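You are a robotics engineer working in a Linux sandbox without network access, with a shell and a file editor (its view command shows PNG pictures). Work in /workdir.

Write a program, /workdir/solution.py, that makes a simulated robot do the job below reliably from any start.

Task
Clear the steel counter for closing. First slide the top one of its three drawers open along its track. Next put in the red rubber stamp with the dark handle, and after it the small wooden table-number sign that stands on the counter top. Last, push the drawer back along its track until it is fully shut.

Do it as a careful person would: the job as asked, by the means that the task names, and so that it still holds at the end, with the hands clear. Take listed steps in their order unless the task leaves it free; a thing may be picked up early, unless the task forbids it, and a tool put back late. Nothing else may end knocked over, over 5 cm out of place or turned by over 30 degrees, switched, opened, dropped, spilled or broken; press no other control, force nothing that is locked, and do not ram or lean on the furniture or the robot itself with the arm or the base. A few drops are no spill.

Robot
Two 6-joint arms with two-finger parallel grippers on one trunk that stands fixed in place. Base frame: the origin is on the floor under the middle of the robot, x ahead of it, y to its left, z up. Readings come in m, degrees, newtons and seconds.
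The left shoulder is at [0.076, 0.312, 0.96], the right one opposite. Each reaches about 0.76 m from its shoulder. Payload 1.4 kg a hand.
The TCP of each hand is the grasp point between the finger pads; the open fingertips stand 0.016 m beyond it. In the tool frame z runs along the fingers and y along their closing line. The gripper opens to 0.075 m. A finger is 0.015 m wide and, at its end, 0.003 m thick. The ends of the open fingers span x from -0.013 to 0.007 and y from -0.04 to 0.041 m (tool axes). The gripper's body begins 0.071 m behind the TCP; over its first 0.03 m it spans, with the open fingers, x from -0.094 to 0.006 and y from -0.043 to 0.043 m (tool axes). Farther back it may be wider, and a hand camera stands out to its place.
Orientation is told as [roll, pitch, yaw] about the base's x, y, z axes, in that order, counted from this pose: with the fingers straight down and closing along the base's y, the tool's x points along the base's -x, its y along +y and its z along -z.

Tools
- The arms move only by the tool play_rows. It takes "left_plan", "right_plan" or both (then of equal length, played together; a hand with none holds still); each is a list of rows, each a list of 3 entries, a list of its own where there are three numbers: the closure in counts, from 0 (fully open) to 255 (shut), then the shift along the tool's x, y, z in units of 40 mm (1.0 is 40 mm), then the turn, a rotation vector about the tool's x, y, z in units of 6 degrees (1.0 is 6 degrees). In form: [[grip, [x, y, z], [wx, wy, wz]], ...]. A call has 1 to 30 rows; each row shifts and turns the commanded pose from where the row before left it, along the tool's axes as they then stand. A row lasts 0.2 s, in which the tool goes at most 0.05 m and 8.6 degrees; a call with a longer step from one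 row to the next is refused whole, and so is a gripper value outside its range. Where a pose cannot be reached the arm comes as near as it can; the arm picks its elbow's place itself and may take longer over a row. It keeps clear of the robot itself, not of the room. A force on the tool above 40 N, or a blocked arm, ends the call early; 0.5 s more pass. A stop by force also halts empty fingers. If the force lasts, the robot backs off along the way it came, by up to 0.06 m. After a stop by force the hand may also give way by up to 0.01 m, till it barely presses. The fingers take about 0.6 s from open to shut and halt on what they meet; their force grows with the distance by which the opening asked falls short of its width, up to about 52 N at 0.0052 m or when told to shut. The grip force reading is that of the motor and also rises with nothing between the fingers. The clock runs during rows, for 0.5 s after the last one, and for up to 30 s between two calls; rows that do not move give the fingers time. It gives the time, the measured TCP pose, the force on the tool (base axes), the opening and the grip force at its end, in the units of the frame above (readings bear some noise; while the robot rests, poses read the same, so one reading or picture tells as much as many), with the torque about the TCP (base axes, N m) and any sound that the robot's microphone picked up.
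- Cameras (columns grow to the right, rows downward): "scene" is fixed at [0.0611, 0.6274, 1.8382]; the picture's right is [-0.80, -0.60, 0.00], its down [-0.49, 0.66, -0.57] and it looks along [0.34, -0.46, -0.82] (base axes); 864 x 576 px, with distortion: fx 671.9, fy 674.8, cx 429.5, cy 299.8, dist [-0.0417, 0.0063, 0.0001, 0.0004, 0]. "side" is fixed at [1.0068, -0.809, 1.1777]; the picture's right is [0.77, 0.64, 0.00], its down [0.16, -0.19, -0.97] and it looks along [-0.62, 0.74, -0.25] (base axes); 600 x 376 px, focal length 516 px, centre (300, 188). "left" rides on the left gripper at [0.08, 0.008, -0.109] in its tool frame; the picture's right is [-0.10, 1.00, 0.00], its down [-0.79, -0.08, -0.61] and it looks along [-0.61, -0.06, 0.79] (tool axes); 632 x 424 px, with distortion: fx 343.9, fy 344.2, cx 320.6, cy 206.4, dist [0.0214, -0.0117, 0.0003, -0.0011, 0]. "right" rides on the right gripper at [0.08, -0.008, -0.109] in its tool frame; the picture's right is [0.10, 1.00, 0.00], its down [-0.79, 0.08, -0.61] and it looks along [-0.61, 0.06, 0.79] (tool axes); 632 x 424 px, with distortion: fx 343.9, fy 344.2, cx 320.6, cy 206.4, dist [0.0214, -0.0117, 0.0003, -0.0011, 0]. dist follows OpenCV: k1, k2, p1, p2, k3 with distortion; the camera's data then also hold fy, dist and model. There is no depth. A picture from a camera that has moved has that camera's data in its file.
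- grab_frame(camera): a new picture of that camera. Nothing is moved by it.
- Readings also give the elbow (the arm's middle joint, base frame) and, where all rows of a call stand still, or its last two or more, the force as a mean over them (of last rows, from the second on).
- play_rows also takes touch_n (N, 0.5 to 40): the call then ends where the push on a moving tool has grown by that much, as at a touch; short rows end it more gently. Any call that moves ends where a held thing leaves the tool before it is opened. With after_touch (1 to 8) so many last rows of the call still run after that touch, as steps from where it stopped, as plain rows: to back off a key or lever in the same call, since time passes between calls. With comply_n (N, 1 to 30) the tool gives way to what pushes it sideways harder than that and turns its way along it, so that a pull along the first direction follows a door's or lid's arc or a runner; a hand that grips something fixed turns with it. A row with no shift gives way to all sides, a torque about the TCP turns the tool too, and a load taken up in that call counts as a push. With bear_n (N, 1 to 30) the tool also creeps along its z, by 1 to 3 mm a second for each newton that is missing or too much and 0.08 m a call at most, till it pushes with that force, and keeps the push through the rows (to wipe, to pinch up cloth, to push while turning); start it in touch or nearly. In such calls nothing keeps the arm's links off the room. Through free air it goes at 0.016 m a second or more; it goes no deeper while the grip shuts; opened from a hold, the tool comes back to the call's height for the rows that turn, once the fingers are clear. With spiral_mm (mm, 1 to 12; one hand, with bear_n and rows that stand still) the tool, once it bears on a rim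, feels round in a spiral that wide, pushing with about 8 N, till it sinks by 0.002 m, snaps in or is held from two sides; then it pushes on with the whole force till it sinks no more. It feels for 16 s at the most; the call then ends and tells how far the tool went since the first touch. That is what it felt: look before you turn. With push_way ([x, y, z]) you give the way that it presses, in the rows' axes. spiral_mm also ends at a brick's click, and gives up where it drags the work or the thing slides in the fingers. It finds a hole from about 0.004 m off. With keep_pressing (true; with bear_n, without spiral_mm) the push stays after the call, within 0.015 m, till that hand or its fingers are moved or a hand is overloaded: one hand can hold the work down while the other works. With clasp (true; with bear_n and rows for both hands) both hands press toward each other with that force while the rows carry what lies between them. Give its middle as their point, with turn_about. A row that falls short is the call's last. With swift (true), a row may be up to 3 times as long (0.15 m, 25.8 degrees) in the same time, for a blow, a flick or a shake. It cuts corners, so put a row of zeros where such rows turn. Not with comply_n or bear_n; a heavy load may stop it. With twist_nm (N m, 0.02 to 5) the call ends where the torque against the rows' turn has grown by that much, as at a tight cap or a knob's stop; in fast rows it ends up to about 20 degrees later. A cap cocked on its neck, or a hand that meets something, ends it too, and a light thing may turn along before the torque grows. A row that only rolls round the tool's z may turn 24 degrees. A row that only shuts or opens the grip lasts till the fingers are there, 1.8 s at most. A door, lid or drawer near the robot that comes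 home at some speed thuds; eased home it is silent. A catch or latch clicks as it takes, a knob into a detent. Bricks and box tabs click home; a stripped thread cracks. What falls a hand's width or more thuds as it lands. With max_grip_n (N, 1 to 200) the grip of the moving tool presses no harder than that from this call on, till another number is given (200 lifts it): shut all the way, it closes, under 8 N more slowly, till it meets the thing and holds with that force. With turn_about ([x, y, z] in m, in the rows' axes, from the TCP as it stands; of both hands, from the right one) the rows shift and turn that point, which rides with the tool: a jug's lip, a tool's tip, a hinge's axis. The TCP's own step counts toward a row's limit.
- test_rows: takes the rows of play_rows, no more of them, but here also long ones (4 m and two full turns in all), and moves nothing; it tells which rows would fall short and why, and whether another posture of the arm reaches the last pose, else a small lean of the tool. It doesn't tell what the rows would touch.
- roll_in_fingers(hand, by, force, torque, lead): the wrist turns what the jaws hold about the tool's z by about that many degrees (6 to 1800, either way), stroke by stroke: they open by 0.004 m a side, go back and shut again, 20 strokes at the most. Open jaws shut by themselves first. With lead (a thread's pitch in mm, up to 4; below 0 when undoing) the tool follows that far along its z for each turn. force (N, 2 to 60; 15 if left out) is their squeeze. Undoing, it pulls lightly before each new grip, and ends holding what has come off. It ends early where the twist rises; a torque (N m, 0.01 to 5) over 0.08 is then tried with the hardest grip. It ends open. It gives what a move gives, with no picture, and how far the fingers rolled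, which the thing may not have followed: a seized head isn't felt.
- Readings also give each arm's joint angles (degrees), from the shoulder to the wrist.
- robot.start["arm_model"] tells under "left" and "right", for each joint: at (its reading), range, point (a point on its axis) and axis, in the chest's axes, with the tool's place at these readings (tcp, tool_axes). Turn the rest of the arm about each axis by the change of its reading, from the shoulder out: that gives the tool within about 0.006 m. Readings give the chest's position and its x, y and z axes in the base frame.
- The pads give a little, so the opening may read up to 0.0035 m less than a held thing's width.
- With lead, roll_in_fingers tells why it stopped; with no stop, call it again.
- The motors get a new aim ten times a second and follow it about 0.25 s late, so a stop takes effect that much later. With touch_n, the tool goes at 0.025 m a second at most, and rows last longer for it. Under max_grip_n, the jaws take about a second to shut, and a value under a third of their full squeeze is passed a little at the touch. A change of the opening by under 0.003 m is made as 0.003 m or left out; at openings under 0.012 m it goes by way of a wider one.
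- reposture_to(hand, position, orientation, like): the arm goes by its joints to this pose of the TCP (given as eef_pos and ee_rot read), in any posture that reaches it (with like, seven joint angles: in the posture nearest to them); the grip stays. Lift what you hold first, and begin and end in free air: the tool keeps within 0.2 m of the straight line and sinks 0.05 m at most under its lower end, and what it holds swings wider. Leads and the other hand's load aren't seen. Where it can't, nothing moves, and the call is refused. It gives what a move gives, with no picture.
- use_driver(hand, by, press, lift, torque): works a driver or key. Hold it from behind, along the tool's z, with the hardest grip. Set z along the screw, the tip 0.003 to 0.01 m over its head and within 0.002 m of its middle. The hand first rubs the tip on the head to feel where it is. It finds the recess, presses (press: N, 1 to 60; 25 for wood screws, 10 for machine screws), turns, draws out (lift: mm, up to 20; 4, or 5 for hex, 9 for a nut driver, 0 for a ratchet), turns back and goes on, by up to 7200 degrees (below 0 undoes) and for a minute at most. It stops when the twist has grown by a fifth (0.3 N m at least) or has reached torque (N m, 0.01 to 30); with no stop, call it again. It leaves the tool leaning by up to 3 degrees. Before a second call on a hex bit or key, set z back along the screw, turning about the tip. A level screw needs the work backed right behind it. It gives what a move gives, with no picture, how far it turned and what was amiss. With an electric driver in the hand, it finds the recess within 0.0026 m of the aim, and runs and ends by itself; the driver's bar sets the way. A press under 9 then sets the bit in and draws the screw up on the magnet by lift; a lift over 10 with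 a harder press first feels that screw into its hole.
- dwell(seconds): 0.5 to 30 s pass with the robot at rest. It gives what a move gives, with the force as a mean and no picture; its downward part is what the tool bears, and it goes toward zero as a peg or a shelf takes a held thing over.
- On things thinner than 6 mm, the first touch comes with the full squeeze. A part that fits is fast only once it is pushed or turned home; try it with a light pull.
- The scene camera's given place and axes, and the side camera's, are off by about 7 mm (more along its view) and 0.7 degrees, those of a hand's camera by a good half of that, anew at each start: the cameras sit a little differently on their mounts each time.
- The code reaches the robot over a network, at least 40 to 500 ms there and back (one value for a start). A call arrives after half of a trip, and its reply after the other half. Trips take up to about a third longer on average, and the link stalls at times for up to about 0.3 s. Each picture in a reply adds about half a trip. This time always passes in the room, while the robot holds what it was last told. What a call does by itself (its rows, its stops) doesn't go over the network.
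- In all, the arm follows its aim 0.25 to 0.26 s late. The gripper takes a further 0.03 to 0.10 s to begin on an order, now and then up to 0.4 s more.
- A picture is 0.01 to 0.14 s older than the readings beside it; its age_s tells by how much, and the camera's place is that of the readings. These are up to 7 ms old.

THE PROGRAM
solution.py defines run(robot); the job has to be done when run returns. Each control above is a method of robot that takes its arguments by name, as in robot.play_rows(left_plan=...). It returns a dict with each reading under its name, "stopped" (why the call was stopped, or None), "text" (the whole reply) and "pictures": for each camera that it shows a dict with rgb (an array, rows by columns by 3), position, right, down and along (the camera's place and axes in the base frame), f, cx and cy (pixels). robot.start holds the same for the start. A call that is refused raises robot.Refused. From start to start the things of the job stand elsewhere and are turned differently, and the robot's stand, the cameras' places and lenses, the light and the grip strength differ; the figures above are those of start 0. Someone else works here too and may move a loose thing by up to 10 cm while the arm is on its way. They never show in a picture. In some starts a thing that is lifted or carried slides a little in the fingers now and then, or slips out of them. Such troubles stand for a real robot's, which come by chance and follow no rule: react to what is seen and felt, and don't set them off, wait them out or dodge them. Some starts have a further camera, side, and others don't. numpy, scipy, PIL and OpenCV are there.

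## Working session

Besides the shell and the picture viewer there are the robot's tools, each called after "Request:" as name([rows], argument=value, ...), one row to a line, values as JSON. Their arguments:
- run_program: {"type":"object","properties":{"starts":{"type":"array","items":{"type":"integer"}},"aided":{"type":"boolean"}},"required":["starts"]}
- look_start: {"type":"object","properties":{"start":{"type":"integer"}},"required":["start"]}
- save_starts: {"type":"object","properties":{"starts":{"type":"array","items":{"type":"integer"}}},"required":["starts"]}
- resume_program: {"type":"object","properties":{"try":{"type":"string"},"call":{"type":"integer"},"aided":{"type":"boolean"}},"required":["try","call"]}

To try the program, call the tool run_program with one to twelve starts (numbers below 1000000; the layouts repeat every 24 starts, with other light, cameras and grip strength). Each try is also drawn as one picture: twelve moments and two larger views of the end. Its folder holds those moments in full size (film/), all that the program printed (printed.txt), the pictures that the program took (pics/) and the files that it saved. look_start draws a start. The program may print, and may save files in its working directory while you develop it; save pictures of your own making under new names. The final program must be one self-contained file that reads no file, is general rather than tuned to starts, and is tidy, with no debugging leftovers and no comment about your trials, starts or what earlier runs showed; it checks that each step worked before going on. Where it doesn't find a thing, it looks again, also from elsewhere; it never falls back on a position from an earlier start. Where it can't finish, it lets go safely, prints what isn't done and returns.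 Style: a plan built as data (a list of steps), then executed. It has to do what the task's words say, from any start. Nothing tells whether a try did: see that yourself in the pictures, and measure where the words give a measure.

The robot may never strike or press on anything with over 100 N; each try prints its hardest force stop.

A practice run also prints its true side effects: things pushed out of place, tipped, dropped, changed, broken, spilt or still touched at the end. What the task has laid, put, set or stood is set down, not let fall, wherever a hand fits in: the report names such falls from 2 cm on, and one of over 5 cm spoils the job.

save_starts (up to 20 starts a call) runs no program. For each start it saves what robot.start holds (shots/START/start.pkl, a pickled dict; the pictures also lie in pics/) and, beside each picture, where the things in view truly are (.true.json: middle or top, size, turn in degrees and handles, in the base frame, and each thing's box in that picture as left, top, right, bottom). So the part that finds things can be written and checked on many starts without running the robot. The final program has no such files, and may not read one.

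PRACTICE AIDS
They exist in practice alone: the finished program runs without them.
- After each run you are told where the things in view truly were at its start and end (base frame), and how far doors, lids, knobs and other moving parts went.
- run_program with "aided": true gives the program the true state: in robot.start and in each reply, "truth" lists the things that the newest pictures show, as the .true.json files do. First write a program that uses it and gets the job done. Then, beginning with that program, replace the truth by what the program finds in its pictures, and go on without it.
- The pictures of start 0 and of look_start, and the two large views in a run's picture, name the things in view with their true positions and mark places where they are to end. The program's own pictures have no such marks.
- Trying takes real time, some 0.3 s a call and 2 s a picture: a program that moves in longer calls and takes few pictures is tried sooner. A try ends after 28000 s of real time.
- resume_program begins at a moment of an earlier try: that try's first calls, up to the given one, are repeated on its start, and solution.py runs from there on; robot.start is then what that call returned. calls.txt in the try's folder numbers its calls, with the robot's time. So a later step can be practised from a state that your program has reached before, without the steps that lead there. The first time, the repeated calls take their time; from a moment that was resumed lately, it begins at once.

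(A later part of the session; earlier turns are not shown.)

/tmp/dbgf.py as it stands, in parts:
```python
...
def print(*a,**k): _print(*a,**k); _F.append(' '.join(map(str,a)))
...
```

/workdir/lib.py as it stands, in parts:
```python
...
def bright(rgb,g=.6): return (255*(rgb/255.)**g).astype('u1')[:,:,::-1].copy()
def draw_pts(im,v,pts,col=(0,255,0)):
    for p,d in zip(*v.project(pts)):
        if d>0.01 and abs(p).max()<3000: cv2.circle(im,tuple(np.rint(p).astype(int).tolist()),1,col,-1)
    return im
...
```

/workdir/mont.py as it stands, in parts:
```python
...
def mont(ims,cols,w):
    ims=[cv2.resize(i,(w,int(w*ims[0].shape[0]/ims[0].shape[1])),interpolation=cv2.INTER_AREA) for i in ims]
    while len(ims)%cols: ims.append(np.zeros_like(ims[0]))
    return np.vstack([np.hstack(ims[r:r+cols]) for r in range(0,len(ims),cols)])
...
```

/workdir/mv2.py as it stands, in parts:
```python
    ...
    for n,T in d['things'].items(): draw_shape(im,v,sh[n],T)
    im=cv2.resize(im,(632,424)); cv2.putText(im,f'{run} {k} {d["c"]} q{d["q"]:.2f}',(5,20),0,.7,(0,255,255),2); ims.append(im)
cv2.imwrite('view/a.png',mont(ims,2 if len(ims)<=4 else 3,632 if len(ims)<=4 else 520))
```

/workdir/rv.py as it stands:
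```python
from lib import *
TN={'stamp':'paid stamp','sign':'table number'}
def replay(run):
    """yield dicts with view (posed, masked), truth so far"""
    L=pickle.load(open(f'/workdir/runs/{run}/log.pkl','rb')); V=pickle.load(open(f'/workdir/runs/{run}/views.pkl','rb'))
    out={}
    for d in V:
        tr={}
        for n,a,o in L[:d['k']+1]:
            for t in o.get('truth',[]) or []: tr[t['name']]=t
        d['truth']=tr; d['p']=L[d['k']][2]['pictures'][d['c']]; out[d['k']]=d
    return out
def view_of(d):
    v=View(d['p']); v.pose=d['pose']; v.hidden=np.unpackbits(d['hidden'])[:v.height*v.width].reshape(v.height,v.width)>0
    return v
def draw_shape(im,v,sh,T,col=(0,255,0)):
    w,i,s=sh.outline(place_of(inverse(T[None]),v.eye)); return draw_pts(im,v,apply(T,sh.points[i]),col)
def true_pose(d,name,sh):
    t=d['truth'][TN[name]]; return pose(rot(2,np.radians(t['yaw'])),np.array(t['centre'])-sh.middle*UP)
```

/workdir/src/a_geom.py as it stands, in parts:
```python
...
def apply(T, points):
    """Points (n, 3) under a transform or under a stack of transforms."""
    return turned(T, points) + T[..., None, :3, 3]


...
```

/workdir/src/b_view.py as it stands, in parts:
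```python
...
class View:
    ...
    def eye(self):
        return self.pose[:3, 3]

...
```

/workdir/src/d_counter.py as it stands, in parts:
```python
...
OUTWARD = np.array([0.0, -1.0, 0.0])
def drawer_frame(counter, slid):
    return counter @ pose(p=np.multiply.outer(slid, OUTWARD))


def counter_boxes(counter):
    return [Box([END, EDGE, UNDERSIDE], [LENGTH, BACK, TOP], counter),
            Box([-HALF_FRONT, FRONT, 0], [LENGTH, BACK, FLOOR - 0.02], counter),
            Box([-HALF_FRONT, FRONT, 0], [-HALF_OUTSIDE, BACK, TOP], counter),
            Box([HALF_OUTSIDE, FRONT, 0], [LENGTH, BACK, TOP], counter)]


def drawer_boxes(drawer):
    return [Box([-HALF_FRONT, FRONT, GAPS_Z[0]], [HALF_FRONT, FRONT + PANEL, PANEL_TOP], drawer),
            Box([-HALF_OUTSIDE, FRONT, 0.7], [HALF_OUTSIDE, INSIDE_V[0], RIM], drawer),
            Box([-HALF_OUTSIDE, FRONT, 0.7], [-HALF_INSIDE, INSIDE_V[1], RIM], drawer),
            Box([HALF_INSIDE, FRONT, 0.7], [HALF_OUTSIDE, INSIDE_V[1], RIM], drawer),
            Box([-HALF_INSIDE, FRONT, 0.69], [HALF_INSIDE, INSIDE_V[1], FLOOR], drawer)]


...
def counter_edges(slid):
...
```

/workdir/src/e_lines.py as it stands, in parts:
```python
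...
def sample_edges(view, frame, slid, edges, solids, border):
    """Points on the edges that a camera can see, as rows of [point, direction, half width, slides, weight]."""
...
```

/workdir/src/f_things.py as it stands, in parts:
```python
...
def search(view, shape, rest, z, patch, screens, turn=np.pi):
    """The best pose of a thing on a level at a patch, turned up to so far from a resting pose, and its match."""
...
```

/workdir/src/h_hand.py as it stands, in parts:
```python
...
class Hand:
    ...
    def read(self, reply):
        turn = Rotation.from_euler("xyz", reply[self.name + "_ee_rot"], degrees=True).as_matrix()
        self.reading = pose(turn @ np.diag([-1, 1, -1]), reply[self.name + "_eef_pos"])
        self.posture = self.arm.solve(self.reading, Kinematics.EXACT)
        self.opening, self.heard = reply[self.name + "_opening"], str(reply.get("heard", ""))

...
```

View /workdir/view/a.png

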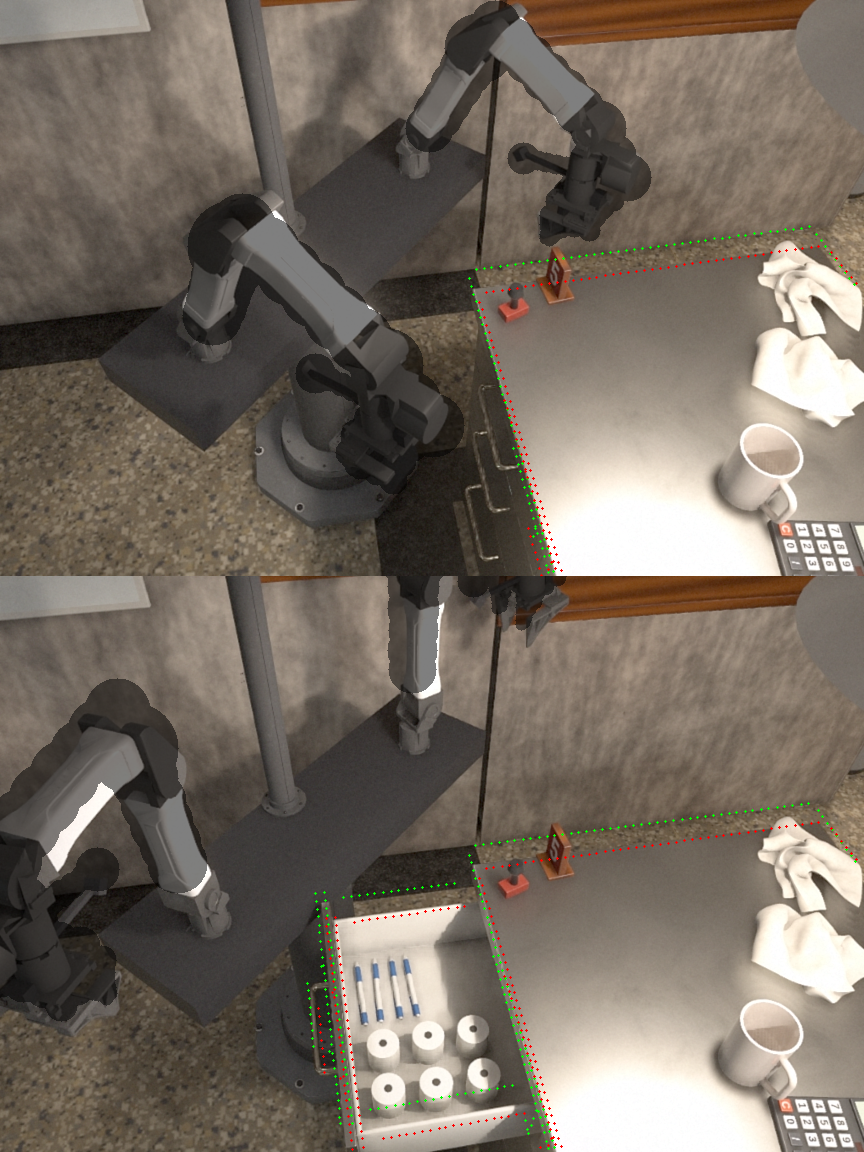

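```bash
cd /workdir && cat src/i_plan.py src/h_hand.py
```

```text
# ---------------------------------------------------------------- choosing poses
# A grade is 1 where there is ample room, 0 where a pose is just possible and below 0 where it isn't.

BAR_OPENING = 0.042  # the jaws' opening on the way onto the handle and off it
BAR_DEPTH = 0.003  # how far the grasp point goes past the middle of the bar
BAR_STANDOFF, FAR_STANDOFF, NEAR_STANDOFF = 0.055, 0.11, 0.05
SPARE_TO_TAKE, SPARE_TO_LEAVE = 0.036, 0.02  # how much wider than a thing the jaws open
CARRY_LEVEL, HOVER = TOP + 0.04, 0.022
DOWNWARD = np.array([[0.0, 1, 0], [1, 0, 0], [0, 0, -1]])  # fingers down, closing along x


def weakest(*grades):
    """Joins grades so that the worst one counts most."""
    grades = np.minimum(np.array(np.broadcast_arrays(*grades)), 1.0)
    return grades.min(0) - 0.15 * (1 - grades.mean(0))


def grade_stop(hand, T, opening, solids, touched=lambda solid: False):
    """Grades of tool poses; the fingertips may come near the solids that are to be touched."""
    spheres, q = hand_spheres(opening), hand.arm.solve(T)
    tips, rest = spheres[spheres[:, 2] > -0.02], spheres[spheres[:, 2] <= -0.02]
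    return [(hand.arm.room(q) - MARGIN / 2) / 0.25, (hand.arm.clearance(q, rest, solids) - 0.004) / 0.025,
            (gap_to([s for s in solids if not touched(s)] + [PLATE], apply(T, tips[:, :3]), tips[:, 3]) - 0.003) / 0.015]


def bar_grips(x):
    """Tool poses in the drawer's frame from rows of [dip, slant, place on the bar, side]."""
    dip, slant, place, side = x.T
    along = np.stack([np.sin(slant) * np.cos(dip), np.cos(slant) * np.cos(dip), -np.sin(dip)], -1)
    closing = unit(np.cross(along, [1, 0, 0])) * np.where(side < 0, -1, 1)[:, None]
    at = np.stack([place, 0 * place, 0 * place + BAR_Z], -1)
    return pose(tool_axes(along, closing), at + BAR_DEPTH * along)


def plan_bar_grip(hand, counter, start, end):
    """The grade and the tool pose (drawer's frame) for sliding the drawer from start to end."""
    stops = [(start, BAR_STANDOFF), (start, 0), ((start + end) / 2, 0), (end, 0), (end, BAR_STANDOFF)]

    def grade(x):
        grades = [(0.062 - np.abs(x[:, 2])) / 0.035, (1.0 - np.abs(x[:, 1])) / 0.55, (1.25 - np.abs(x[:, 0])) / 0.6]
        for slid, back in stops:
            drawer = drawer_frame(counter, slid)
            solids = counter_boxes(counter) + other_handles(counter) + drawer_boxes(drawer)[:1]
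            grades += grade_stop(hand, drawer @ backed(bar_grips(x), back), BAR_OPENING, solids, lambda solid: True)
        return weakest(*grades)

    seeds = RNG.uniform([-0.2, -0.9, -0.055, -1], [1.2, 0.9, 0.055, 1], (600, 4))
    best, grades = climb(grade, seeds, [0.15, 0.15, 0.01, 0], rounds=6, keep=12)
    return grades[0], bar_grips(best)[0]


def plan_look(hand, target, side, distance, solids, leeway=0.5):
    """The grade and the tool pose for seeing a target from about one side and distance."""
    base = tool_axes(-np.asarray(side), np.cross(side, [0.3, 0.5, 0.1]))

    def poses(x):
        sight = base @ rotm(x[:, :3] * [1, 1, 0]) @ rot(2, x[:, 2])
        R = sight @ tool_axes(GAZE, [0, 1, 0]).T
        return pose(R, target - sight[:, :, 2] * (distance * (1 + x[:, 3:])) - R @ EYE)

    def grade(x):
        T = poses(x)
        q, eye = hand.arm.solve(T), place_of(T, EYE)
        ray = eye[:, None] + (target - eye)[:, None] * np.linspace(0, 1 - 0.06 / distance, 12)[:, None]
        off = norm(x[:, :2]) / leeway + np.abs(x[:, 3]) / 0.5
        return weakest((hand.arm.room(q) - MARGIN) / 0.15, gap_to(solids, ray) / 0.02 + 0.3, 1 - 0.4 * off,
                       (hand.arm.clearance(q, hand.shape(), solids) - 0.02) / 0.03) - 0.03 * norm(q - hand.posture)

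    seeds = RNG.uniform([-leeway, -leeway, -np.pi, -0.3], [leeway, leeway, np.pi, 0.4], (800, 4))
    best, grades = climb(grade, seeds, [0.15, 0.15, 0.3, 0.08], rounds=5, keep=10)
    return grades[0], poses(best)[0]


class Transfer:
    """A way for one hand to take a thing by one hold and to set it down on a level in the drawer.

    It is chosen as [bearing of the jaws, tilt] at the thing and [u, v, bearing, tuck] in the drawer,
    where tuck is how far the thing goes in along the floor.
    """

    STEPS = np.array([0.15, 0.1, 0.015, 0.015, 0.2, 0.01])

    def __init__(self, room, hand, thing, hold, level, spared):
        self.room, self.hand, self.thing, self.hold, self.level = room, hand, thing, hold, level
        self.spared = spared  # points [u, v] in the drawer that it had better keep away from
        self.choice, self.grade = np.zeros(6), -np.inf
        self.misses = 0  # how often the thing hasn't got down to its spot
        self.rest = self.in_hand = None  # once it is held: how it rested, and its pose in the tool's frame
        self.taken_from = None  # the level that it stood on

    def grasps(self, x):
        """Tool poses on the thing, its poses once the jaws have squared it, and how far askew the jaws come."""
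        thing, R = self.thing, rot(2, x[:, 0]) @ DOWNWARD @ rot(1, x[:, 1])
        point = place_of(thing.pose, self.hold.point)
        normal = unit((R[..., 1] @ thing.pose[:3, :3] * self.hold.axes) @ thing.pose[:3, :3].T + 1e-9)
        squared = nudge(np.outer(x[:, 0] - bearing_of(normal), [0, 0, 0, 0, 0, 1]), point) @ thing.pose
        at = point + max(0, thing.level + 0.022 - point[2]) * UP + 0.003 * R[..., 0]
        return pose(R, at), squared, np.arccos(np.clip(dot(normal, R[..., 1]), -1, 1)) + np.abs(normal[:, 2])

    def carried(self, x):
        if self.in_hand is not None:
            return self.rest[None], self.in_hand[None]
        grasp, squared, _ = self.grasps(x)
        return shifted(squared, -self.thing.level * UP), inverse(grasp) @ squared

    def ways_in(self, x):
        """Tool poses above the drawer, low in it, over the spot and on the spot."""
        drawer, (rest, in_hand) = self.room.belief.drawer, self.carried(x)
        grip = rest @ inverse(in_hand)
        grip = pose(rot(2, -bearing_of(grip[:, :, 1])) @ grip[:, :3, :3], grip[:, :3, 3] * UP)
        spot, out = drawer @ level_pose(x[:, 2:5], self.level) @ grip, np.maximum(x[:, 5:], 0) * turned(drawer, OUTWARD)
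        return [shifted(spot, s) for s in (out + (CARRY_LEVEL - self.level) * UP, out + HOVER * UP, HOVER * UP, 0)]

    def grade_grasp(self, x, solids):
        grasp, _, askew = self.grasps(x)
        opening, level = self.hold.opening(SPARE_TO_TAKE), self.thing.level
        spheres = hand_spheres(opening)
        own_gap = gap_to(self.thing.solids(), apply(grasp, spheres[:, :3]), spheres[:, 3])
        grades = [self.hold.merit, (own_gap + 0.003) / 0.008, 1.2 * (1 - askew / self.hold.leeway),
                  (1.35 - np.abs(x[:, 1])) / 0.9]
        marks = apply(self.thing.pose, self.thing.shape.skin[::6])
        for standoff in (FAR_STANDOFF, NEAR_STANDOFF):
            eyes = apply(backed(grasp, standoff), [EYE])
            grades.append(0.35 + 0.8 * unscreened(eyes, marks, self.room.standing(but=self.thing)).mean(-1))
        for T in (backed(grasp, FAR_STANDOFF), grasp, shifted(grasp, (CARRY_LEVEL - level) * UP)):
            grades += grade_stop(self.hand, T, opening, solids, lambda solid: solid.top < level + 0.002)
        return grades

    def grade_way_in(self, x, solids):
        def bears(solid):
            return solid.top < self.level + 0.002

        above, low, _, spot = self.ways_in(x)
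        in_hand, drawer = self.carried(x)[1], self.room.belief.drawer
        grades = [1 - np.abs(x[:, 5]) / 0.15, (HALF_INSIDE - np.abs(x[:, 2])) / 0.03, (x[:, 3] - INSIDE_V[0]) / 0.03]
        for T in (shifted(low, 0.06 * UP), shifted(low, 0.12 * UP), low, spot):
            skin = apply(T @ in_hand, self.thing.shape.skin)
            grades.append((gap_to([s for s in solids if not bears(s)], skin) - 0.002) / 0.02)
        for T in (above, shifted(low, 0.09 * UP), low, spot, backed(spot, NEAR_STANDOFF)):
            grades += grade_stop(self.hand, T, self.hold.opening(SPARE_TO_LEAVE), solids, bears)
        eyes = apply(backed(spot, NEAR_STANDOFF), [EYE])
        grades.append(0.6 + 0.5 * unscreened(eyes, skin[:, ::6], self.room.furniture()).mean(-1))
        if self.level > FLOOR:
            overhang = self.room.contents.pens(drawer).distance(skin * [1, 1, 0]).max(1)
            grades.append((0.012 - overhang) / 0.015)
        return grades

    def grades(self, x, solids):
        value = weakest(*self.grade_way_in(x, solids), *(self.grade_grasp(x, solids) if self.in_hand is None else []))
        apart = norm(x[:, None, 2:4] - self.spared).min(1, initial=0.08) / 0.08
        return np.minimum(value, value * (0.3 + 0.7 * apart) * (1.0 if self.level == FLOOR else 0.3))

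    def choose(self, to_beat=-0.3):
        """Searches the whole range, unless no grasp has a grade above to_beat."""
        solids = self.room.solids(self.hand, but=self.thing)
        grasps = grid(np.radians(np.arange(0, 360, 10)), np.radians(np.arange(-70, 71, 10)))
        if self.in_hand is None:
            grades = weakest(*self.grade_grasp(grasps, solids))
            if grades.max() < to_beat:
                return
            grasps = grasps[grades > min(grades.max() - 0.2, 0.1)]
        spots = RNG.uniform([-HALF_INSIDE, INSIDE_V[0], 0, -0.03],
                            [HALF_INSIDE, self.room.belief.slid + 0.04, 2 * np.pi, 0.05], (20000, 4))
        seeds = np.c_[grasps[RNG.integers(len(grasps), size=len(spots))], spots]
        above, _, _, spot = self.ways_in(seeds)
        reach = np.minimum(*(self.hand.arm.room(self.hand.arm.solve(T)) for T in (above, spot)))
        bare = gap_to([s for s in solids if s.top > self.level + 0.002], spot[:, None, :3, 3] * [1, 1, 0] + self.level * UP)
        promise = np.minimum(np.minimum(reach / 0.12, bare / 0.025), 1) + 0.1 * RNG.random(len(seeds))
        seeds = np.vstack([self.choice, seeds[np.argsort(-promise)[:900]]])
        pool, values = climb(lambda x: self.grades(x, solids), seeds, self.STEPS, 14, 10)
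        self.choice, self.grade = pool[0], values[0]

    def adjust(self):
        """Fits the choice to what has been seen since, changing it as little as will do."""
        solids, old = self.room.solids(self.hand, but=self.thing), self.choice
        seeds = old + RNG.normal(size=(80, 6)) * self.STEPS * np.linspace(0, 1, 80)[:, None]
        pool, _ = climb(lambda x: self.grades(x, solids) - 0.04 * norm((x - old) / self.STEPS), seeds, self.STEPS / 3, 3, 8)
        self.choice, self.grade = pool[0], self.grades(pool[:1], solids)[0]

    def take(self):
        """Notes that the jaws have closed on the thing."""
        squared, tool = self.grasps(self.choice[None])[1][0], self.hand.now
        aside = (place_of(squared, self.hold.point) - tool[:3, 3]) @ tool[:3, 1]
        self.rest, self.taken_from = shifted(squared, -self.thing.level * UP), self.thing.level
        self.hold_at(inverse(tool) @ shifted(squared, -aside * tool[:3, 1]))
        self.thing.level = self.hand.way_out = None

    def hold_at(self, in_hand):
        skin = apply(in_hand, self.thing.shape.skin)
        self.in_hand, self.hand.load = in_hand, np.c_[skin, np.full(len(skin), 0.002)]

    @property
    def grasp(self):
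        return self.grasps(self.choice[None])[0][0]

    @property
    def way_in(self):
        return [T[0] for T in self.ways_in(self.choice[None])]

    def needed_room(self):
        """Points of the thing and of the low parts of the hand at the spot, in the drawer's frame."""
        skin = apply(self.carried(self.choice[None])[1][0], self.thing.shape.skin)
        points = np.vstack([skin, hand_spheres(self.hold.opening(SPARE_TO_LEAVE))[:, :3]])
        points = apply(inverse(self.room.belief.drawer) @ self.way_in[-1], points)
        return points[points[:, 2] < FLOOR + 0.11, :2]


def plan_transfer(room, thing, spared=np.zeros((0, 2))):
    """The best transfer of a thing: onto bare floor, or onto the pens where no hand gets at the floor."""
    best = None
    for level in (FLOOR, PEN_TOP):
        for hold in thing.holds:
            for hand in room.hands.values():
                to_beat = max(best.grade, -0.3) if best else -0.3
                transfer = Transfer(room, hand, thing, hold, level, spared)
                transfer.choose(to_beat if level == FLOOR else to_beat / 0.3)
                if best is None or transfer.grade > best.grade:
                    best = transfer
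    return best
# ---------------------------------------------------------------- driving a hand

EYE = np.array([0.08, 0.0, -0.109])  # about where a hand's camera sits in the tool's frame
GAZE = unit([-0.36, 0.0, 0.93])  # its line of sight just over the fingertips


class Setback(Exception):
    """A step didn't work out."""


class Hand:
    """One arm. Its poses are true ones, that is, corrected by the estimated error of its readings."""

    def __init__(self, robot, name):
        self.robot, self.name = robot, name
        self.arm = Kinematics(robot.start["arm_model"][name], robot.start["chest position"])
        self.read(robot.start)
        self.told = self.reading  # the commanded pose, in the robot's own terms
        self.grip = 0
        self.load = np.zeros((0, 4))  # spheres of what it holds, in the tool's frame
        self.way_out = None  # in close quarters: the opening with which it can back out
        self.parked = np.radians([70 if name == "left" else -70, 0, 0, 80, 0, 0])
        self.mounts = []
        self.last_look = self.posture

    def read(self, reply):
        turn = Rotation.from_euler("xyz", reply[self.name + "_ee_rot"], degrees=True).as_matrix()
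        self.reading = pose(turn @ np.diag([-1, 1, -1]), reply[self.name + "_eef_pos"])
        self.posture = self.arm.solve(self.reading, Kinematics.EXACT)
        self.opening, self.heard = reply[self.name + "_opening"], str(reply.get("heard", ""))

    @property
    def now(self):
        return self.arm.tool(self.posture)

    @property
    def aim(self):
        return self.arm.tool(self.arm.solve(self.told, Kinematics.EXACT))

    @property
    def lag(self):
        return self.aim[:3, 3] - self.now[:3, 3]

    def shape(self):
        return np.vstack([hand_spheres(self.opening), self.load])

    def spheres(self):
        return self.arm.spheres(self.posture, self.shape())

    def bounds(self):
        centres, radii = self.spheres()
        return Box((centres - radii[:, None]).min(0), (centres + radii[:, None]).max(0))

    def camera(self, view):
        """Masks the hand in its camera's picture; gives the camera's true pose as a function of the errors."""
        if len(self.mounts) < 5 and self.opening > 0.04:
            self.mounts.append(fit_mount(view, self.reading, self.name, self.opening))
            view.line_maps.clear()
        mount, posture = max(self.mounts, key=lambda m: m[1])[0], self.posture
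        hide_own_hand(view, view.pose @ inverse(mount), self.opening)
        return lambda e: self.arm.tool(posture, e[..., :9]) @ mount @ pose(rotm(e[..., 9:]))

    def play(self, poses, **options):
        """Plays one row for each pose; tells why it ended early, or None."""
        poses = self.arm.tool(self.arm.solve(np.array(poses)), Kinematics.EXACT)
        for first in range(0, len(poses), 30):
            chain = np.array([self.told, *poses[first:first + 30]])
            rows = [[self.grip, (m[:3, 3] / 0.04).tolist(), (np.degrees(rotv(m[:3, :3])) / 6).tolist()]
                    for m in inverse(chain[:-1]) @ chain[1:]]
            reply = self.robot.play_rows(**{self.name + "_plan": rows}, **options)
            self.read(reply)
            self.told = chain[-1]
            if reply["stopped"] or "out of reach" in reply["text"]:
                self.told = self.reading
                return reply["stopped"] or "out of reach"
        return None

    def set_grip(self, opening, **options):
        self.grip = round(255 * (1 - opening / FULL_OPENING))
        self.play([self.aim], **options)

    def line(self, goal, step=0.02, **options):
        """Goes straight to a pose, keeping the offset by which the soft arm trails its aim."""
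        aim = pose(self.aim[:3, :3] @ self.now[:3, :3].T @ goal[:3, :3], goal[:3, 3] + self.lag)
        return self.play(paced([self.aim, aim], step), **options)

    def settle(self, goal, within=0.002):
        for _ in range(3):
            why = norm(goal[:3, 3] - self.now[:3, 3]) > within and self.line(goal, 0.01)
            if why:
                return why
        return None

    def reach(self, goal):
        """Goes straight into close quarters, from where it will have to withdraw."""
        self.way_out = self.opening
        why = self.line(goal, 0.01) or self.settle(goal)
        if why:
            raise Setback(f"the {self.name} hand was stopped: {why}")

    def touch_down(self, height):
        """Sinks to about a height, and on from there till what it holds bears on something."""
        why = self.line(shifted(self.now, (height - self.now[2, 3]) * UP), 0.005)
        for _ in range(5):
            before = self.now[2, 3]
            why = why or self.line(shifted(self.now, -0.005 * UP), 0.005)
            if before - self.now[2, 3] < 0.0015:
                break
        return why

    def ease(self):
        """Stops pushing or pulling."""
        self.play(paced([self.aim, shifted(self.aim, -self.lag)], 0.008))

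    def withdraw(self):
        """Lets go and backs straight out of close quarters."""
        opening, self.way_out = self.way_out, None
        if opening:
            self.set_grip(opening)
            self.line(backed(self.now, 0.055), 0.01)

    def travel(self, goal, obstacles, opening=None, may_stop=False):
        """Goes to a pose through free air, and sets the jaws there."""
        way = self.arm.route(self.posture, self.arm.solve(goal), self.shape(), obstacles)
        if way is None:
            raise Setback(f"the {self.name} arm finds no free way")
        why = self.play(paced([self.aim, *way[1:]], 0.018 if len(self.load) else 0.03))
        if why and not may_stop:
            raise Setback(f"the {self.name} arm stopped on its way: {why}")
        if opening and abs(opening - self.opening) > 0.003:
            self.set_grip(opening)
        return why
```

```bash
cd /workdir && cut -c1-230 runs/012_start55/dbg.txt | tail -62
```

```text
[72 175s] look scene q 0.35 n 5.8 slid 0.4056 bar err [  1.7 -12.8   0. ] slid err 16.0
[72 175s]    sees sign m 0.59 [0.487  0.2936 0.921 ] upright err [ 5. -1. -0.] yaw -0 tilt 0
[72 175s] plan sign left level 0.713 h1 g 0.44 tilt -26 spot (-108,287) tuck  0
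[74 186s] look left q 0.38 n 1.6 slid 0.4056 bar err [  1.4 -12.6   0. ] slid err 16.0
[74 186s]    sees sign m 0.49 [0.4836 0.2929 0.9184] upright err [ 2. -2. -3.] yaw -1 tilt 0
[74 186s] adjust sign left level 0.713 h1 g 0.44 tilt -26 spot (-108,287) tuck  0
[76 192s] look left q 0.34 n 1.6 slid 0.4057 bar err [  1.4 -12.6   0. ] slid err 16.1
[76 192s]    sees sign m 0.39 [0.4803 0.2929 0.9124] upright err [-2. -2. -9.] yaw 3 tilt 0
[76 192s] adjust sign left level 0.713 h1 g 0.40 tilt -25 spot (-107,288) tuck  1
[78 198s] reach miss [-0.6 -0.6  0. ]
[79 198s] look left q 0.35 n 1.7 slid 0.4058 bar err [  1.2 -12.7   0. ] slid err 16.2
[79 198s]    sees sign m 0.49 [0.4846 0.2967 0.917 ] upright err [ 3.  2. -4.] yaw 1 tilt 0
[79 198s] adjust sign left level 0.713 h1 g 0.44 tilt -25 spot (-107,288) tuck  1
[80 203s] reach miss [ 0.3  0.4 -0. ]
[81 204s] grip left 0 -> 0.0596
[81 204s]    held sign open 0.0596 point [-4.1  0.  -2.4] lean 0.0 err [ 3.  3. -5.] yaw -2 tilt 0
[83 206s] look left q 0.35 n 1.7 slid 0.4058 bar err [  1.2 -12.7   0. ] slid err 16.2
[83 206s]    held sign open 0.0596 point [-10.8   0.2  -0.4] lean 1.5 err [10.  4. -3.] yaw 1 tilt 1
[83 206s] adjust sign left level 0.713 h1 g 0.42 tilt -25 spot (-107,288) tuck  1
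[85 212s] look left q 0.29 n 1.8 slid 0.4045 bar err [  1.  -11.3   0. ] slid err 14.9
[85 212s]    held sign open 0.0596 point [-10.2  -0.5  -0.9] lean 0.5 err [10. -3.  2.] yaw 0 tilt 0
[85 212s] adjust sign left level 0.713 h1 g 0.42 tilt -25 spot (-107,288) tuck  1
[88 218s] look left q 0.19 n 0.4 slid 0.4045 bar err [  1.  -11.3   0. ] slid err 14.9
[88 218s] adjust sign left level 0.713 h1 g 0.42 tilt -25 spot (-107,288) tuck  1
[94 227s] let go: lowest 0.7110 lag [ -0.3   1.9 -12.1] force [-1.6, 0.1, 4.1] err [11. -3. -2.] yaw 0 tilt 1
[95 229s] grip left 0.075 -> 0.0746
[97 231s] look left q 0.23 n 0.6 slid 0.4047 bar err [  0.5 -11.1   0. ] slid err 15.1
[97 231s]    sees stamp m 0.34 [0.5931 0.1149 0.7497] upright err [16. -0.  1.] yaw 5 tilt 0
[100 242s] look scene q 0.34 n 5.8 slid 0.4050 bar err [  0.5 -11.5   0. ] slid err 15.4
[100 242s]    sees sign m 0.38 [0.4993 0.0211 0.7545] upright err [2. 2. 1.] yaw 2 tilt 0
[100 242s] bar grip left -1.05
[100 242s] bar grip right 1.00
[102 253s] grip right 0.042 -> 0.0416
[103 253s] look right q 0.19 n 1.3 slid 0.4047 bar err [  0.5 -11.1   0. ] slid err 15.1
[109 262s] reach miss [ 0.3 -0.4 -0.7]
[110 263s] grip right 0 -> 0.0108
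[112 271s] slide to 0.0300: slid 0.0380 lag [-0.9  8.9 -2.5] force [-4.9 -5.8  1.3] 0.0279
[113 274s]   !! None | click | []
[113 274s] slide to 0.0000: slid 0.0082 lag [ 1.1 17.1 -1.5] force [-18.5 -17.8   6.2] -0.0
[114 275s] slide to 0.0032: slid 0.0074 lag [ 0.4 21.3 -0.3] force [-19.  -19.    6.2] -0.0
[116 278s] grip right 0.0416 -> 0.0418
[118 280s] look right q 0.25 n 4.1 slid 0.0063 bar err [ 0.1 -2.6  0. ] slid err 6.3
[120 285s] grip right 0.075 -> 0.0748
[121 285s] look right q 0.30 n 4.9 slid 0.0062 bar err [ 0.2 -2.3  0. ] slid err 6.2
push the drawer shut: the drawer still stands open
[121 285s] bar grip left 0.55
[121 285s] bar grip right 1.00
[123 295s] grip right 0.042 -> 0.0418
[124 295s] look right q 0.25 n 1.3 slid 0.0059 bar err [ 0.2 -2.1  0. ] slid err 5.9
[130 304s] reach miss [-0.1 -0.5  0.9]
[131 305s] grip right 0 -> 0.0108
[132 307s] slide to 0.0000: slid 0.0050 lag [-0.2  5.2  0.1] force [-9.7 -7.9  4.5] -0.0
[133 308s] slide to 0.0000: slid 0.0044 lag [-0.1  9.5  0.3] force [-14.4 -13.4   7.1] -0.0
[134 309s] slide to -0.0006: slid 0.0040 lag [-0.4 14.2  0.3] force [-17.1 -17.3   8.1] -0.0
[135 311s]   !! stopped in row 3 (right hand): the force on the tool passed its limit at 40 N (the readings are from after the stop); the commanded pose is now the measured one | None | []
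[135 311s] slide to -0.0010: slid 0.0047 lag [0. 0. 0.] force [-0.3  0.8  1.8] 0.0
[137 313s] grip right 0.0418 -> 0.0418
[139 315s] look right q 0.27 n 1.9 slid 0.0047 bar err [ 0.2 -0.8  0. ] slid err 4.7
[141 324s] grip right 0.075 -> 0.0748
[142 324s] look right q 0.30 n 4.9 slid 0.0033 bar err [0.1 0.6 0. ] slid err 3.3
The stamp and the sign are in the top drawer, and it is shut.
[144 334s] cpu 75
```

```bash
cd /workdir && cut -c1-200 runs/012_start55/dbg.txt | head -62; cat runs/012_start55/calls.txt | sed -n 15,30p
```

```text
[3 0s] look scene q 0.28 n 2.0 slid 0.0000 bar err [-1.1 -4.8  0. ] slid err 0.0
[4 0s] look side q 0.34 n 7.4 slid -0.0000 bar err [-0.7 -2.3  0. ] slid err -0.0
[5 0s] look left q 0.00 n 0.4 slid -0.0000 bar err [-0.7 -2.3  0. ] slid err -0.0
[6 0s] look right q 0.33 n 4.4 slid -0.0000 bar err [ 1. -1.  0.] slid err -0.0
[8 13s] look right q 0.33 n 5.6 slid -0.0001 bar err [-0.5  1.9  0. ] slid err -0.1
[10 16s] look right q 0.35 n 5.2 slid -0.0001 bar err [-0.6  2.   0. ] slid err -0.1
[10 16s] bar grip left -1.06
[10 16s] bar grip right 1.00
[13 26s] grip right 0.042 -> 0.042
[14 26s] look right q 0.27 n 4.4 slid -0.0001 bar err [1.1 2.3 0. ] slid err -0.1
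[17 32s] reach miss [-0.9 -1.2 -0.5]
[18 34s] grip right 0 -> 0.0106
[19 40s] slide to 0.3900: slid 0.3799 lag [ -2.1 -10.6   4.2] force [-2.8  6.6  0.1] 0.3712
[20 42s] slide to 0.4000: slid 0.3962 lag [  0.1 -14.5   0. ] force [-4.9  7.7  1.6] 0.3869
[21 43s] slide to 0.4000: slid 0.3991 lag [  0.2 -15.4  -0.1] force [-6.2  6.7  2. ] 0.3896
[23 46s] grip right 0.042 -> 0.0416
[25 48s] look right q 0.22 n 1.2 slid 0.3973 bar err [ 0.8 -5.   0. ] slid err 7.7
[27 54s] grip right 0.075 -> 0.0746
[28 54s] look right q 0.45 n 1.9 slid 0.3973 bar err [ 1.4 -4.5  0. ] slid err 7.7
[31 64s] look right q 0.35 n 1.5 slid 0.3975 bar err [ 2.2 -4.2  0. ] slid err 7.9
[35 80s] look left q 0.36 n 3.8 slid 0.3974 bar err [ 2.4 -4.5  0. ] slid err 7.8
[35 80s]    sees sign m 0.49 [0.4979 0.3108 0.9164] upright err [16. 16. -5.] yaw 1 tilt 0
[35 80s]    sees stamp m 0.52 [0.4959 0.1946 0.9181] upright err [10.  5.  2.] yaw 2 tilt 0
[37 89s] look scene q 0.35 n 5.7 slid 0.4050 bar err [  2.4 -11.8   0. ] slid err 15.4
[37 89s]    sees sign m 0.58 [0.4873 0.2944 0.9214] upright err [ 5. -1.  0.] yaw 0 tilt 0
[37 89s]    sees stamp m 0.58 [0.492  0.1895 0.9171] upright err [ 6. -1.  1.] yaw 0 tilt 0
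[37 89s] plan sign left level 0.713 h1 g 0.44 tilt -26 spot (-108,287) tuck  0
[37 89s] plan stamp right level 0.713 h0 g 0.40 tilt -56 spot ( -33,385) tuck 80
[40 108s] look right q 0.29 n 2.0 slid 0.4049 bar err [  2.1 -11.5   0. ] slid err 15.3
[40 108s]    sees sign m 0.39 [0.4896 0.3022 0.921 ] upright err [ 8.  7. -0.] yaw -1 tilt 0
[40 108s]    sees stamp m 0.43 [0.492  0.1931 0.916 ] upright err [ 6.  3. -0.] yaw 1 tilt 0
[40 108s] adjust stamp right level 0.713 h0 g 0.41 tilt -55 spot ( -32,385) tuck 79
[42 117s] grip right 0.066 -> 0.0656
[43 117s] look right q 0.32 n 3.3 slid 0.4050 bar err [  2. -12.   0.] slid err 15.4
[43 117s]    sees sign m 0.57 [0.4915 0.3089 0.9184] upright err [ 9. 14. -3.] yaw 2 tilt 0
[43 117s]    sees stamp m 0.49 [0.4899 0.1905 0.9156] upright err [ 4.  0. -0.] yaw -1 tilt 0
[43 117s] adjust stamp right level 0.713 h0 g 0.42 tilt -55 spot ( -32,385) tuck 78
[45 124s] reach miss [-0.  -0.9 -0. ]
[46 124s] look right q 0.27 n 2.2 slid 0.4050 bar err [  2.  -11.8   0. ] slid err 15.4
[46 124s]    sees sign m 0.47 [0.4814 0.3014 0.9201] upright err [-1.  6. -1.] yaw -13 tilt 0
[46 124s]    sees stamp m 0.46 [0.4879 0.1901 0.9162] upright err [2. 0. 0.] yaw -2 tilt 0
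[46 124s] adjust stamp right level 0.713 h0 g 0.42 tilt -55 spot ( -32,385) tuck 78
[48 130s] reach miss [-0.8 -0.7 -0.6]
[49 133s] grip right 0 -> 0.0286
[49 133s]    held stamp open 0.0286 point [-2.3  0.  -0.7] lean 0.0 err [ 2. -0.  0.] yaw -2 tilt 0
[51 135s] look right q 0.18 n 1.5 slid 0.4050 bar err [  2.  -11.8   0. ] slid err 15.4
[51 135s]    held stamp open 0.0286 point [-3.7 -0.4 -1. ] lean 0.4 err [ 2. -0.  2.] yaw -1 tilt 0
[51 135s] adjust stamp right level 0.713 h0 g 0.48 tilt -54 spot ( -31,382) tuck 76
[53 139s] look right q 0.34 n 2.9 slid 0.4050 bar err [  1.7 -12.2   0. ] slid err 15.4
[53 139s] adjust stamp right level 0.713 h0 g 0.48 tilt -54 spot ( -31,382) tuck 76
[56 145s] look right q 0.37 n 0.7 slid 0.4050 bar err [  1.7 -12.2   0. ] slid err 15.4
[56 145s]    held stamp open 0.0286 point [-2.9  0.3 -2.8] lean 0.7 err [ 2. -3.  3.] yaw -2 tilt 0
[56 145s] adjust stamp right level 0.713 h0 g 0.48 tilt -54 spot ( -31,382) tuck 76
[65 160s] let go: lowest 0.7199 lag [ -1.4   0.2 -10.7] force [-9.0, -5.8, 3.3] err [-1.  2.  7.] yaw -1 tilt 0
[66 162s] grip right 0.05 -> 0.0496
[68 164s] look right q 0.39 n 0.6 slid 0.4050 bar err [  1.7 -12.3   0. ] slid err 15.4
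[68 164s]    sees stamp m 0.42 [0.579  0.1132 0.7531] upright err [ 2. -2.  4.] yaw -2 tilt 0
[71 175s] grip right 0.075 -> 0.0746
[72 175s] look scene q 0.35 n 5.8 slid 0.4056 bar err [  1.7 -12.8   0. ] slid err 16.0
[72 175s]    sees sign m 0.59 [0.487  0.2936 0.921 ] upright err [ 5. -1. -0.] yaw -0 tilt 0
[72 175s] plan sign left level 0.713 h1 g 0.44 tilt -26 spot (-108,287) tuck  0
[74 186s] look left q 0.38 n 1.6 slid 0.4056 bar err [  1.4 -12.6   0. ] slid err 16.0
15 29.2 s play_rows
16 31.3 s play_rows
17 32.5 s play_rows
18 33.7 s play_rows
19 40.0 s play_rows
20 42.0 s play_rows
21 43.0 s play_rows
22 44.5 s play_rows
23 45.6 s play_rows
24 47.9 s play_rows
25 48.0 s grab_frame
26 53.0 s play_rows
27 54.0 s play_rows
28 54.2 s grab_frame
29 61.8 s play_rows
30 63.8 s play_rows
```

```bash
cd /workdir && export OMP_NUM_THREADS=1 && cat > t30.py <<'E'
from rv import *
run=sys.argv[1]; D=replay(run); ims=[]
for k in eval(sys.argv[2]):
    d=D[k]; v=view_of(d); im=bright(d['p']['rgb'],.7)
    im[v.hidden]=im[v.hidden]//2
    solids = counter_boxes(np.eye(4)) + drawer_boxes(drawer_frame(np.eye(4), d['slid']))
    dots=sample_edges(v,d['counter'],d['slid'],counter_edges(d['slid']),solids,0)
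    draw_pts(im,v,apply(d['counter'],dots[:,:3]+dots[:,7:8]*d['slid']*OUTWARD))
    im=cv2.resize(im,(864,576)); cv2.putText(im,f'{k} {d["c"]} q{d["q"]:.2f}',(5,20),0,.7,(0,255,255),2)
    ims.append(im)
cv2.imwrite('view/a.png',mont(ims,2,864))
E
python t30.py 012_start55 '[25,28,31,35,37,121]'
```

```text
(no output)
```

View /workdir/view/a.png

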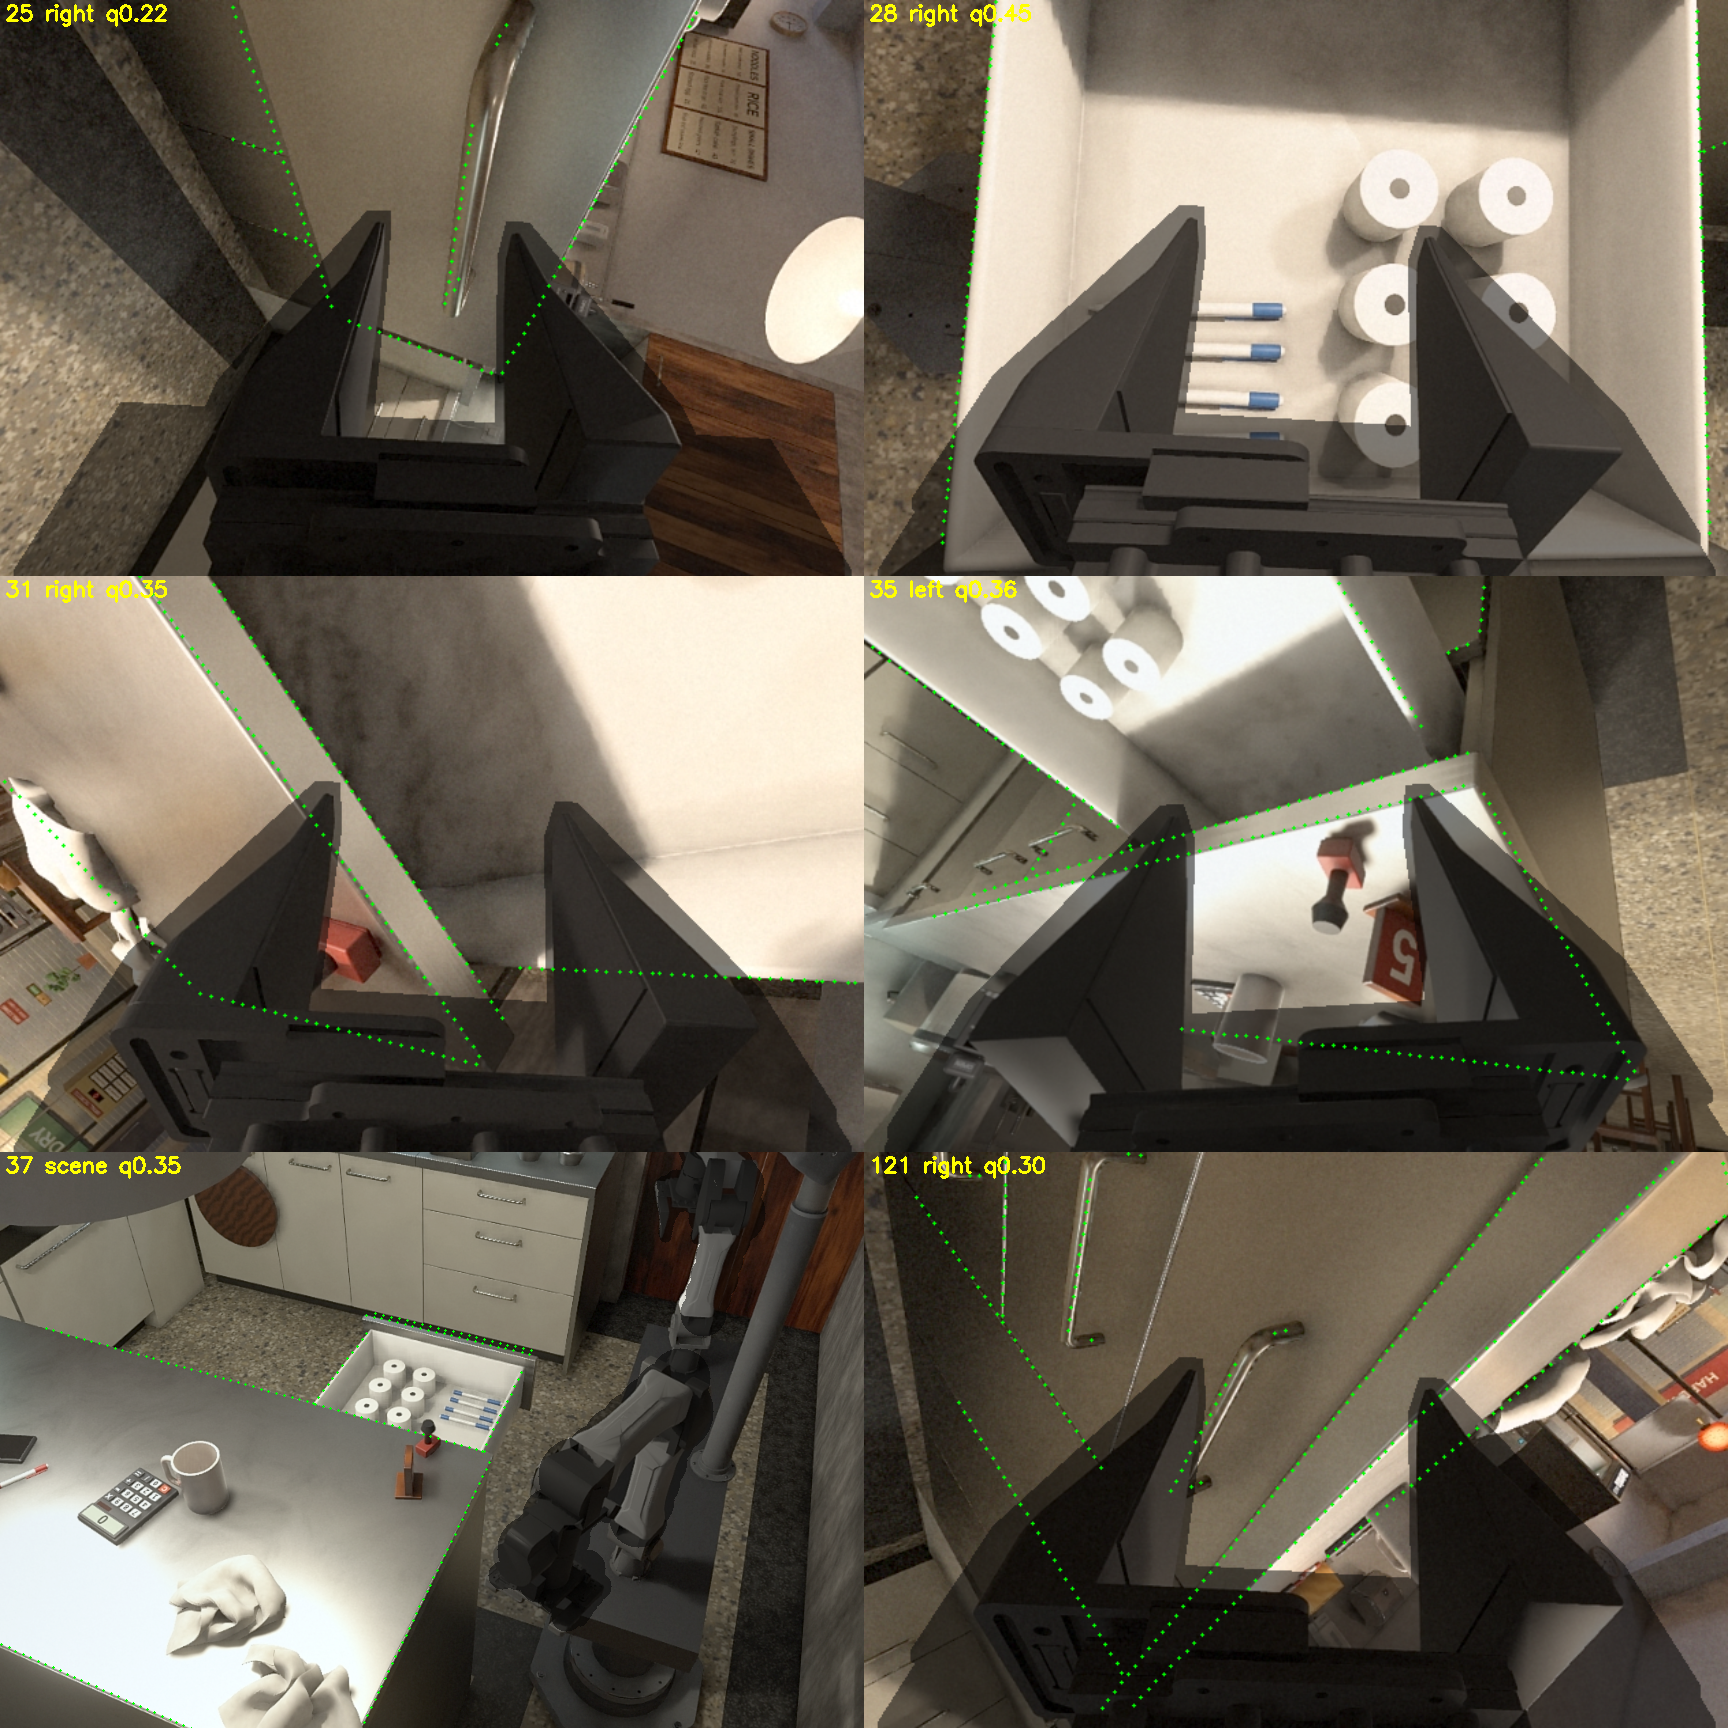

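```bash
cd /workdir && cat > t31.py <<'E'
import re,glob,sys
for f in sorted(sum([glob.glob(f'runs/{p}*/dbg.txt') for p in sys.argv[1:]],[])):
    L=open(f).read().split('\n'); out=[]; prev=None
    for l in L:
        m=re.search(r'look (\w+) q ([\d.]+).*slid err (-?[\d.]+)',l)
        if m:
            e=float(m[3])
            if prev is None or abs(e-prev)>1.5: out.append('%s%.0f'%(m[1][:2],e)); prev=e
        m=re.search(r'slide to (-?[\d.]+): slid (-?[\d.]+) .*\] (-?[\d.]+)$',l)
        if m:
            e=(float(m[2])-float(m[3]))*1e3
            if out and out[-1][0]=='|': out.pop()
            out.append('|%.0f|'%e); prev=None
        if 'click' in l: out.append('CLICK')
    print(f.split('/')[1],' '.join(out))
E
python t31.py 009 011 012
```

```text
009_start15 sc-0 |8| ri7 le1 sc-0 |-5| CLICK |0| ri-2
009_start17 sc-0 |7| ri4 sc0 |-4| CLICK |0| ri-2
009_start18 sc-0 |5| ri4 sc1 |-2| CLICK |0| ri-0
009_start19 sc-0 |10| ri9 le6 sc1 |-4| CLICK |0| ri-0
009_start3 sc0 |7| ri4 sc3 |-3| CLICK |0| ri-2
009_start5 sc-0 |5| ri2 sc-0 |-2| CLICK |0| ri-2
009_start7 sc0 |8| ri4 sc2 |-3| CLICK |0| ri-0
009_start9 sc-0 |8| ri6 sc0 |-4| CLICK |0| ri-1
011_start23 sc-0 |6| ri3 sc0 |-2| CLICK |0| ri-1
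011_start44 sc0 |7| ri4 sc2 |-1| CLICK |0| ri-1
011_start45 sc0 |7| ri4
011_start46 sc0 |2| ri1 ri-1 le-2 |-2| CLICK |0| ri-1
011_start49 sc0 |6| ri6 sc3 |-2| CLICK |0| ri-2
011_start57 sc0 |8| ri6 sc3 si1 |-2| CLICK |0| ri-1
011_start59 sc-0 |12| ri3 ri5 le7 sc1 |-6| CLICK |0| ri-1
011_start60 sc-0 |7| ri6 sc1 |-3| CLICK |0| ri-0
011_start62 sc0 |4| ri4 ri-0 le1 |-3| CLICK |0| ri-2
011_start64 sc0 |3| ri-1 |-1| CLICK |0| ri-1
012_start45 sc0 |8| ri4 |-1| CLICK |0| ri-1
012_start50 sc-0 |6| ri3 sc1 |-2| CLICK |0| ri-1
012_start51 sc-0 |7| ri6 le4 sc1 |-3| CLICK |0| ri-1
012_start52 sc-0 |7| ri6 sc1 |-2| CLICK |0| ri-0
012_start53 sc0 |5| ri4 le2 |0| CLICK |0| ri-1
012_start55 sc0 |10| ri8 sc15 |10| CLICK |7| ri6 |5| ri5
012_start70 sc-0 |3| ri0 ri-1 le2 |-2| CLICK |0| ri-0
012_start86 sc0 |4| ri4 ri-0
012_start88 sc-0 |3| ri-3 le-1 |-2| CLICK |0| ri-2
012_start9 sc-0 |7| ri6 le4 sc1 |-3| CLICK |0| ri-1
```

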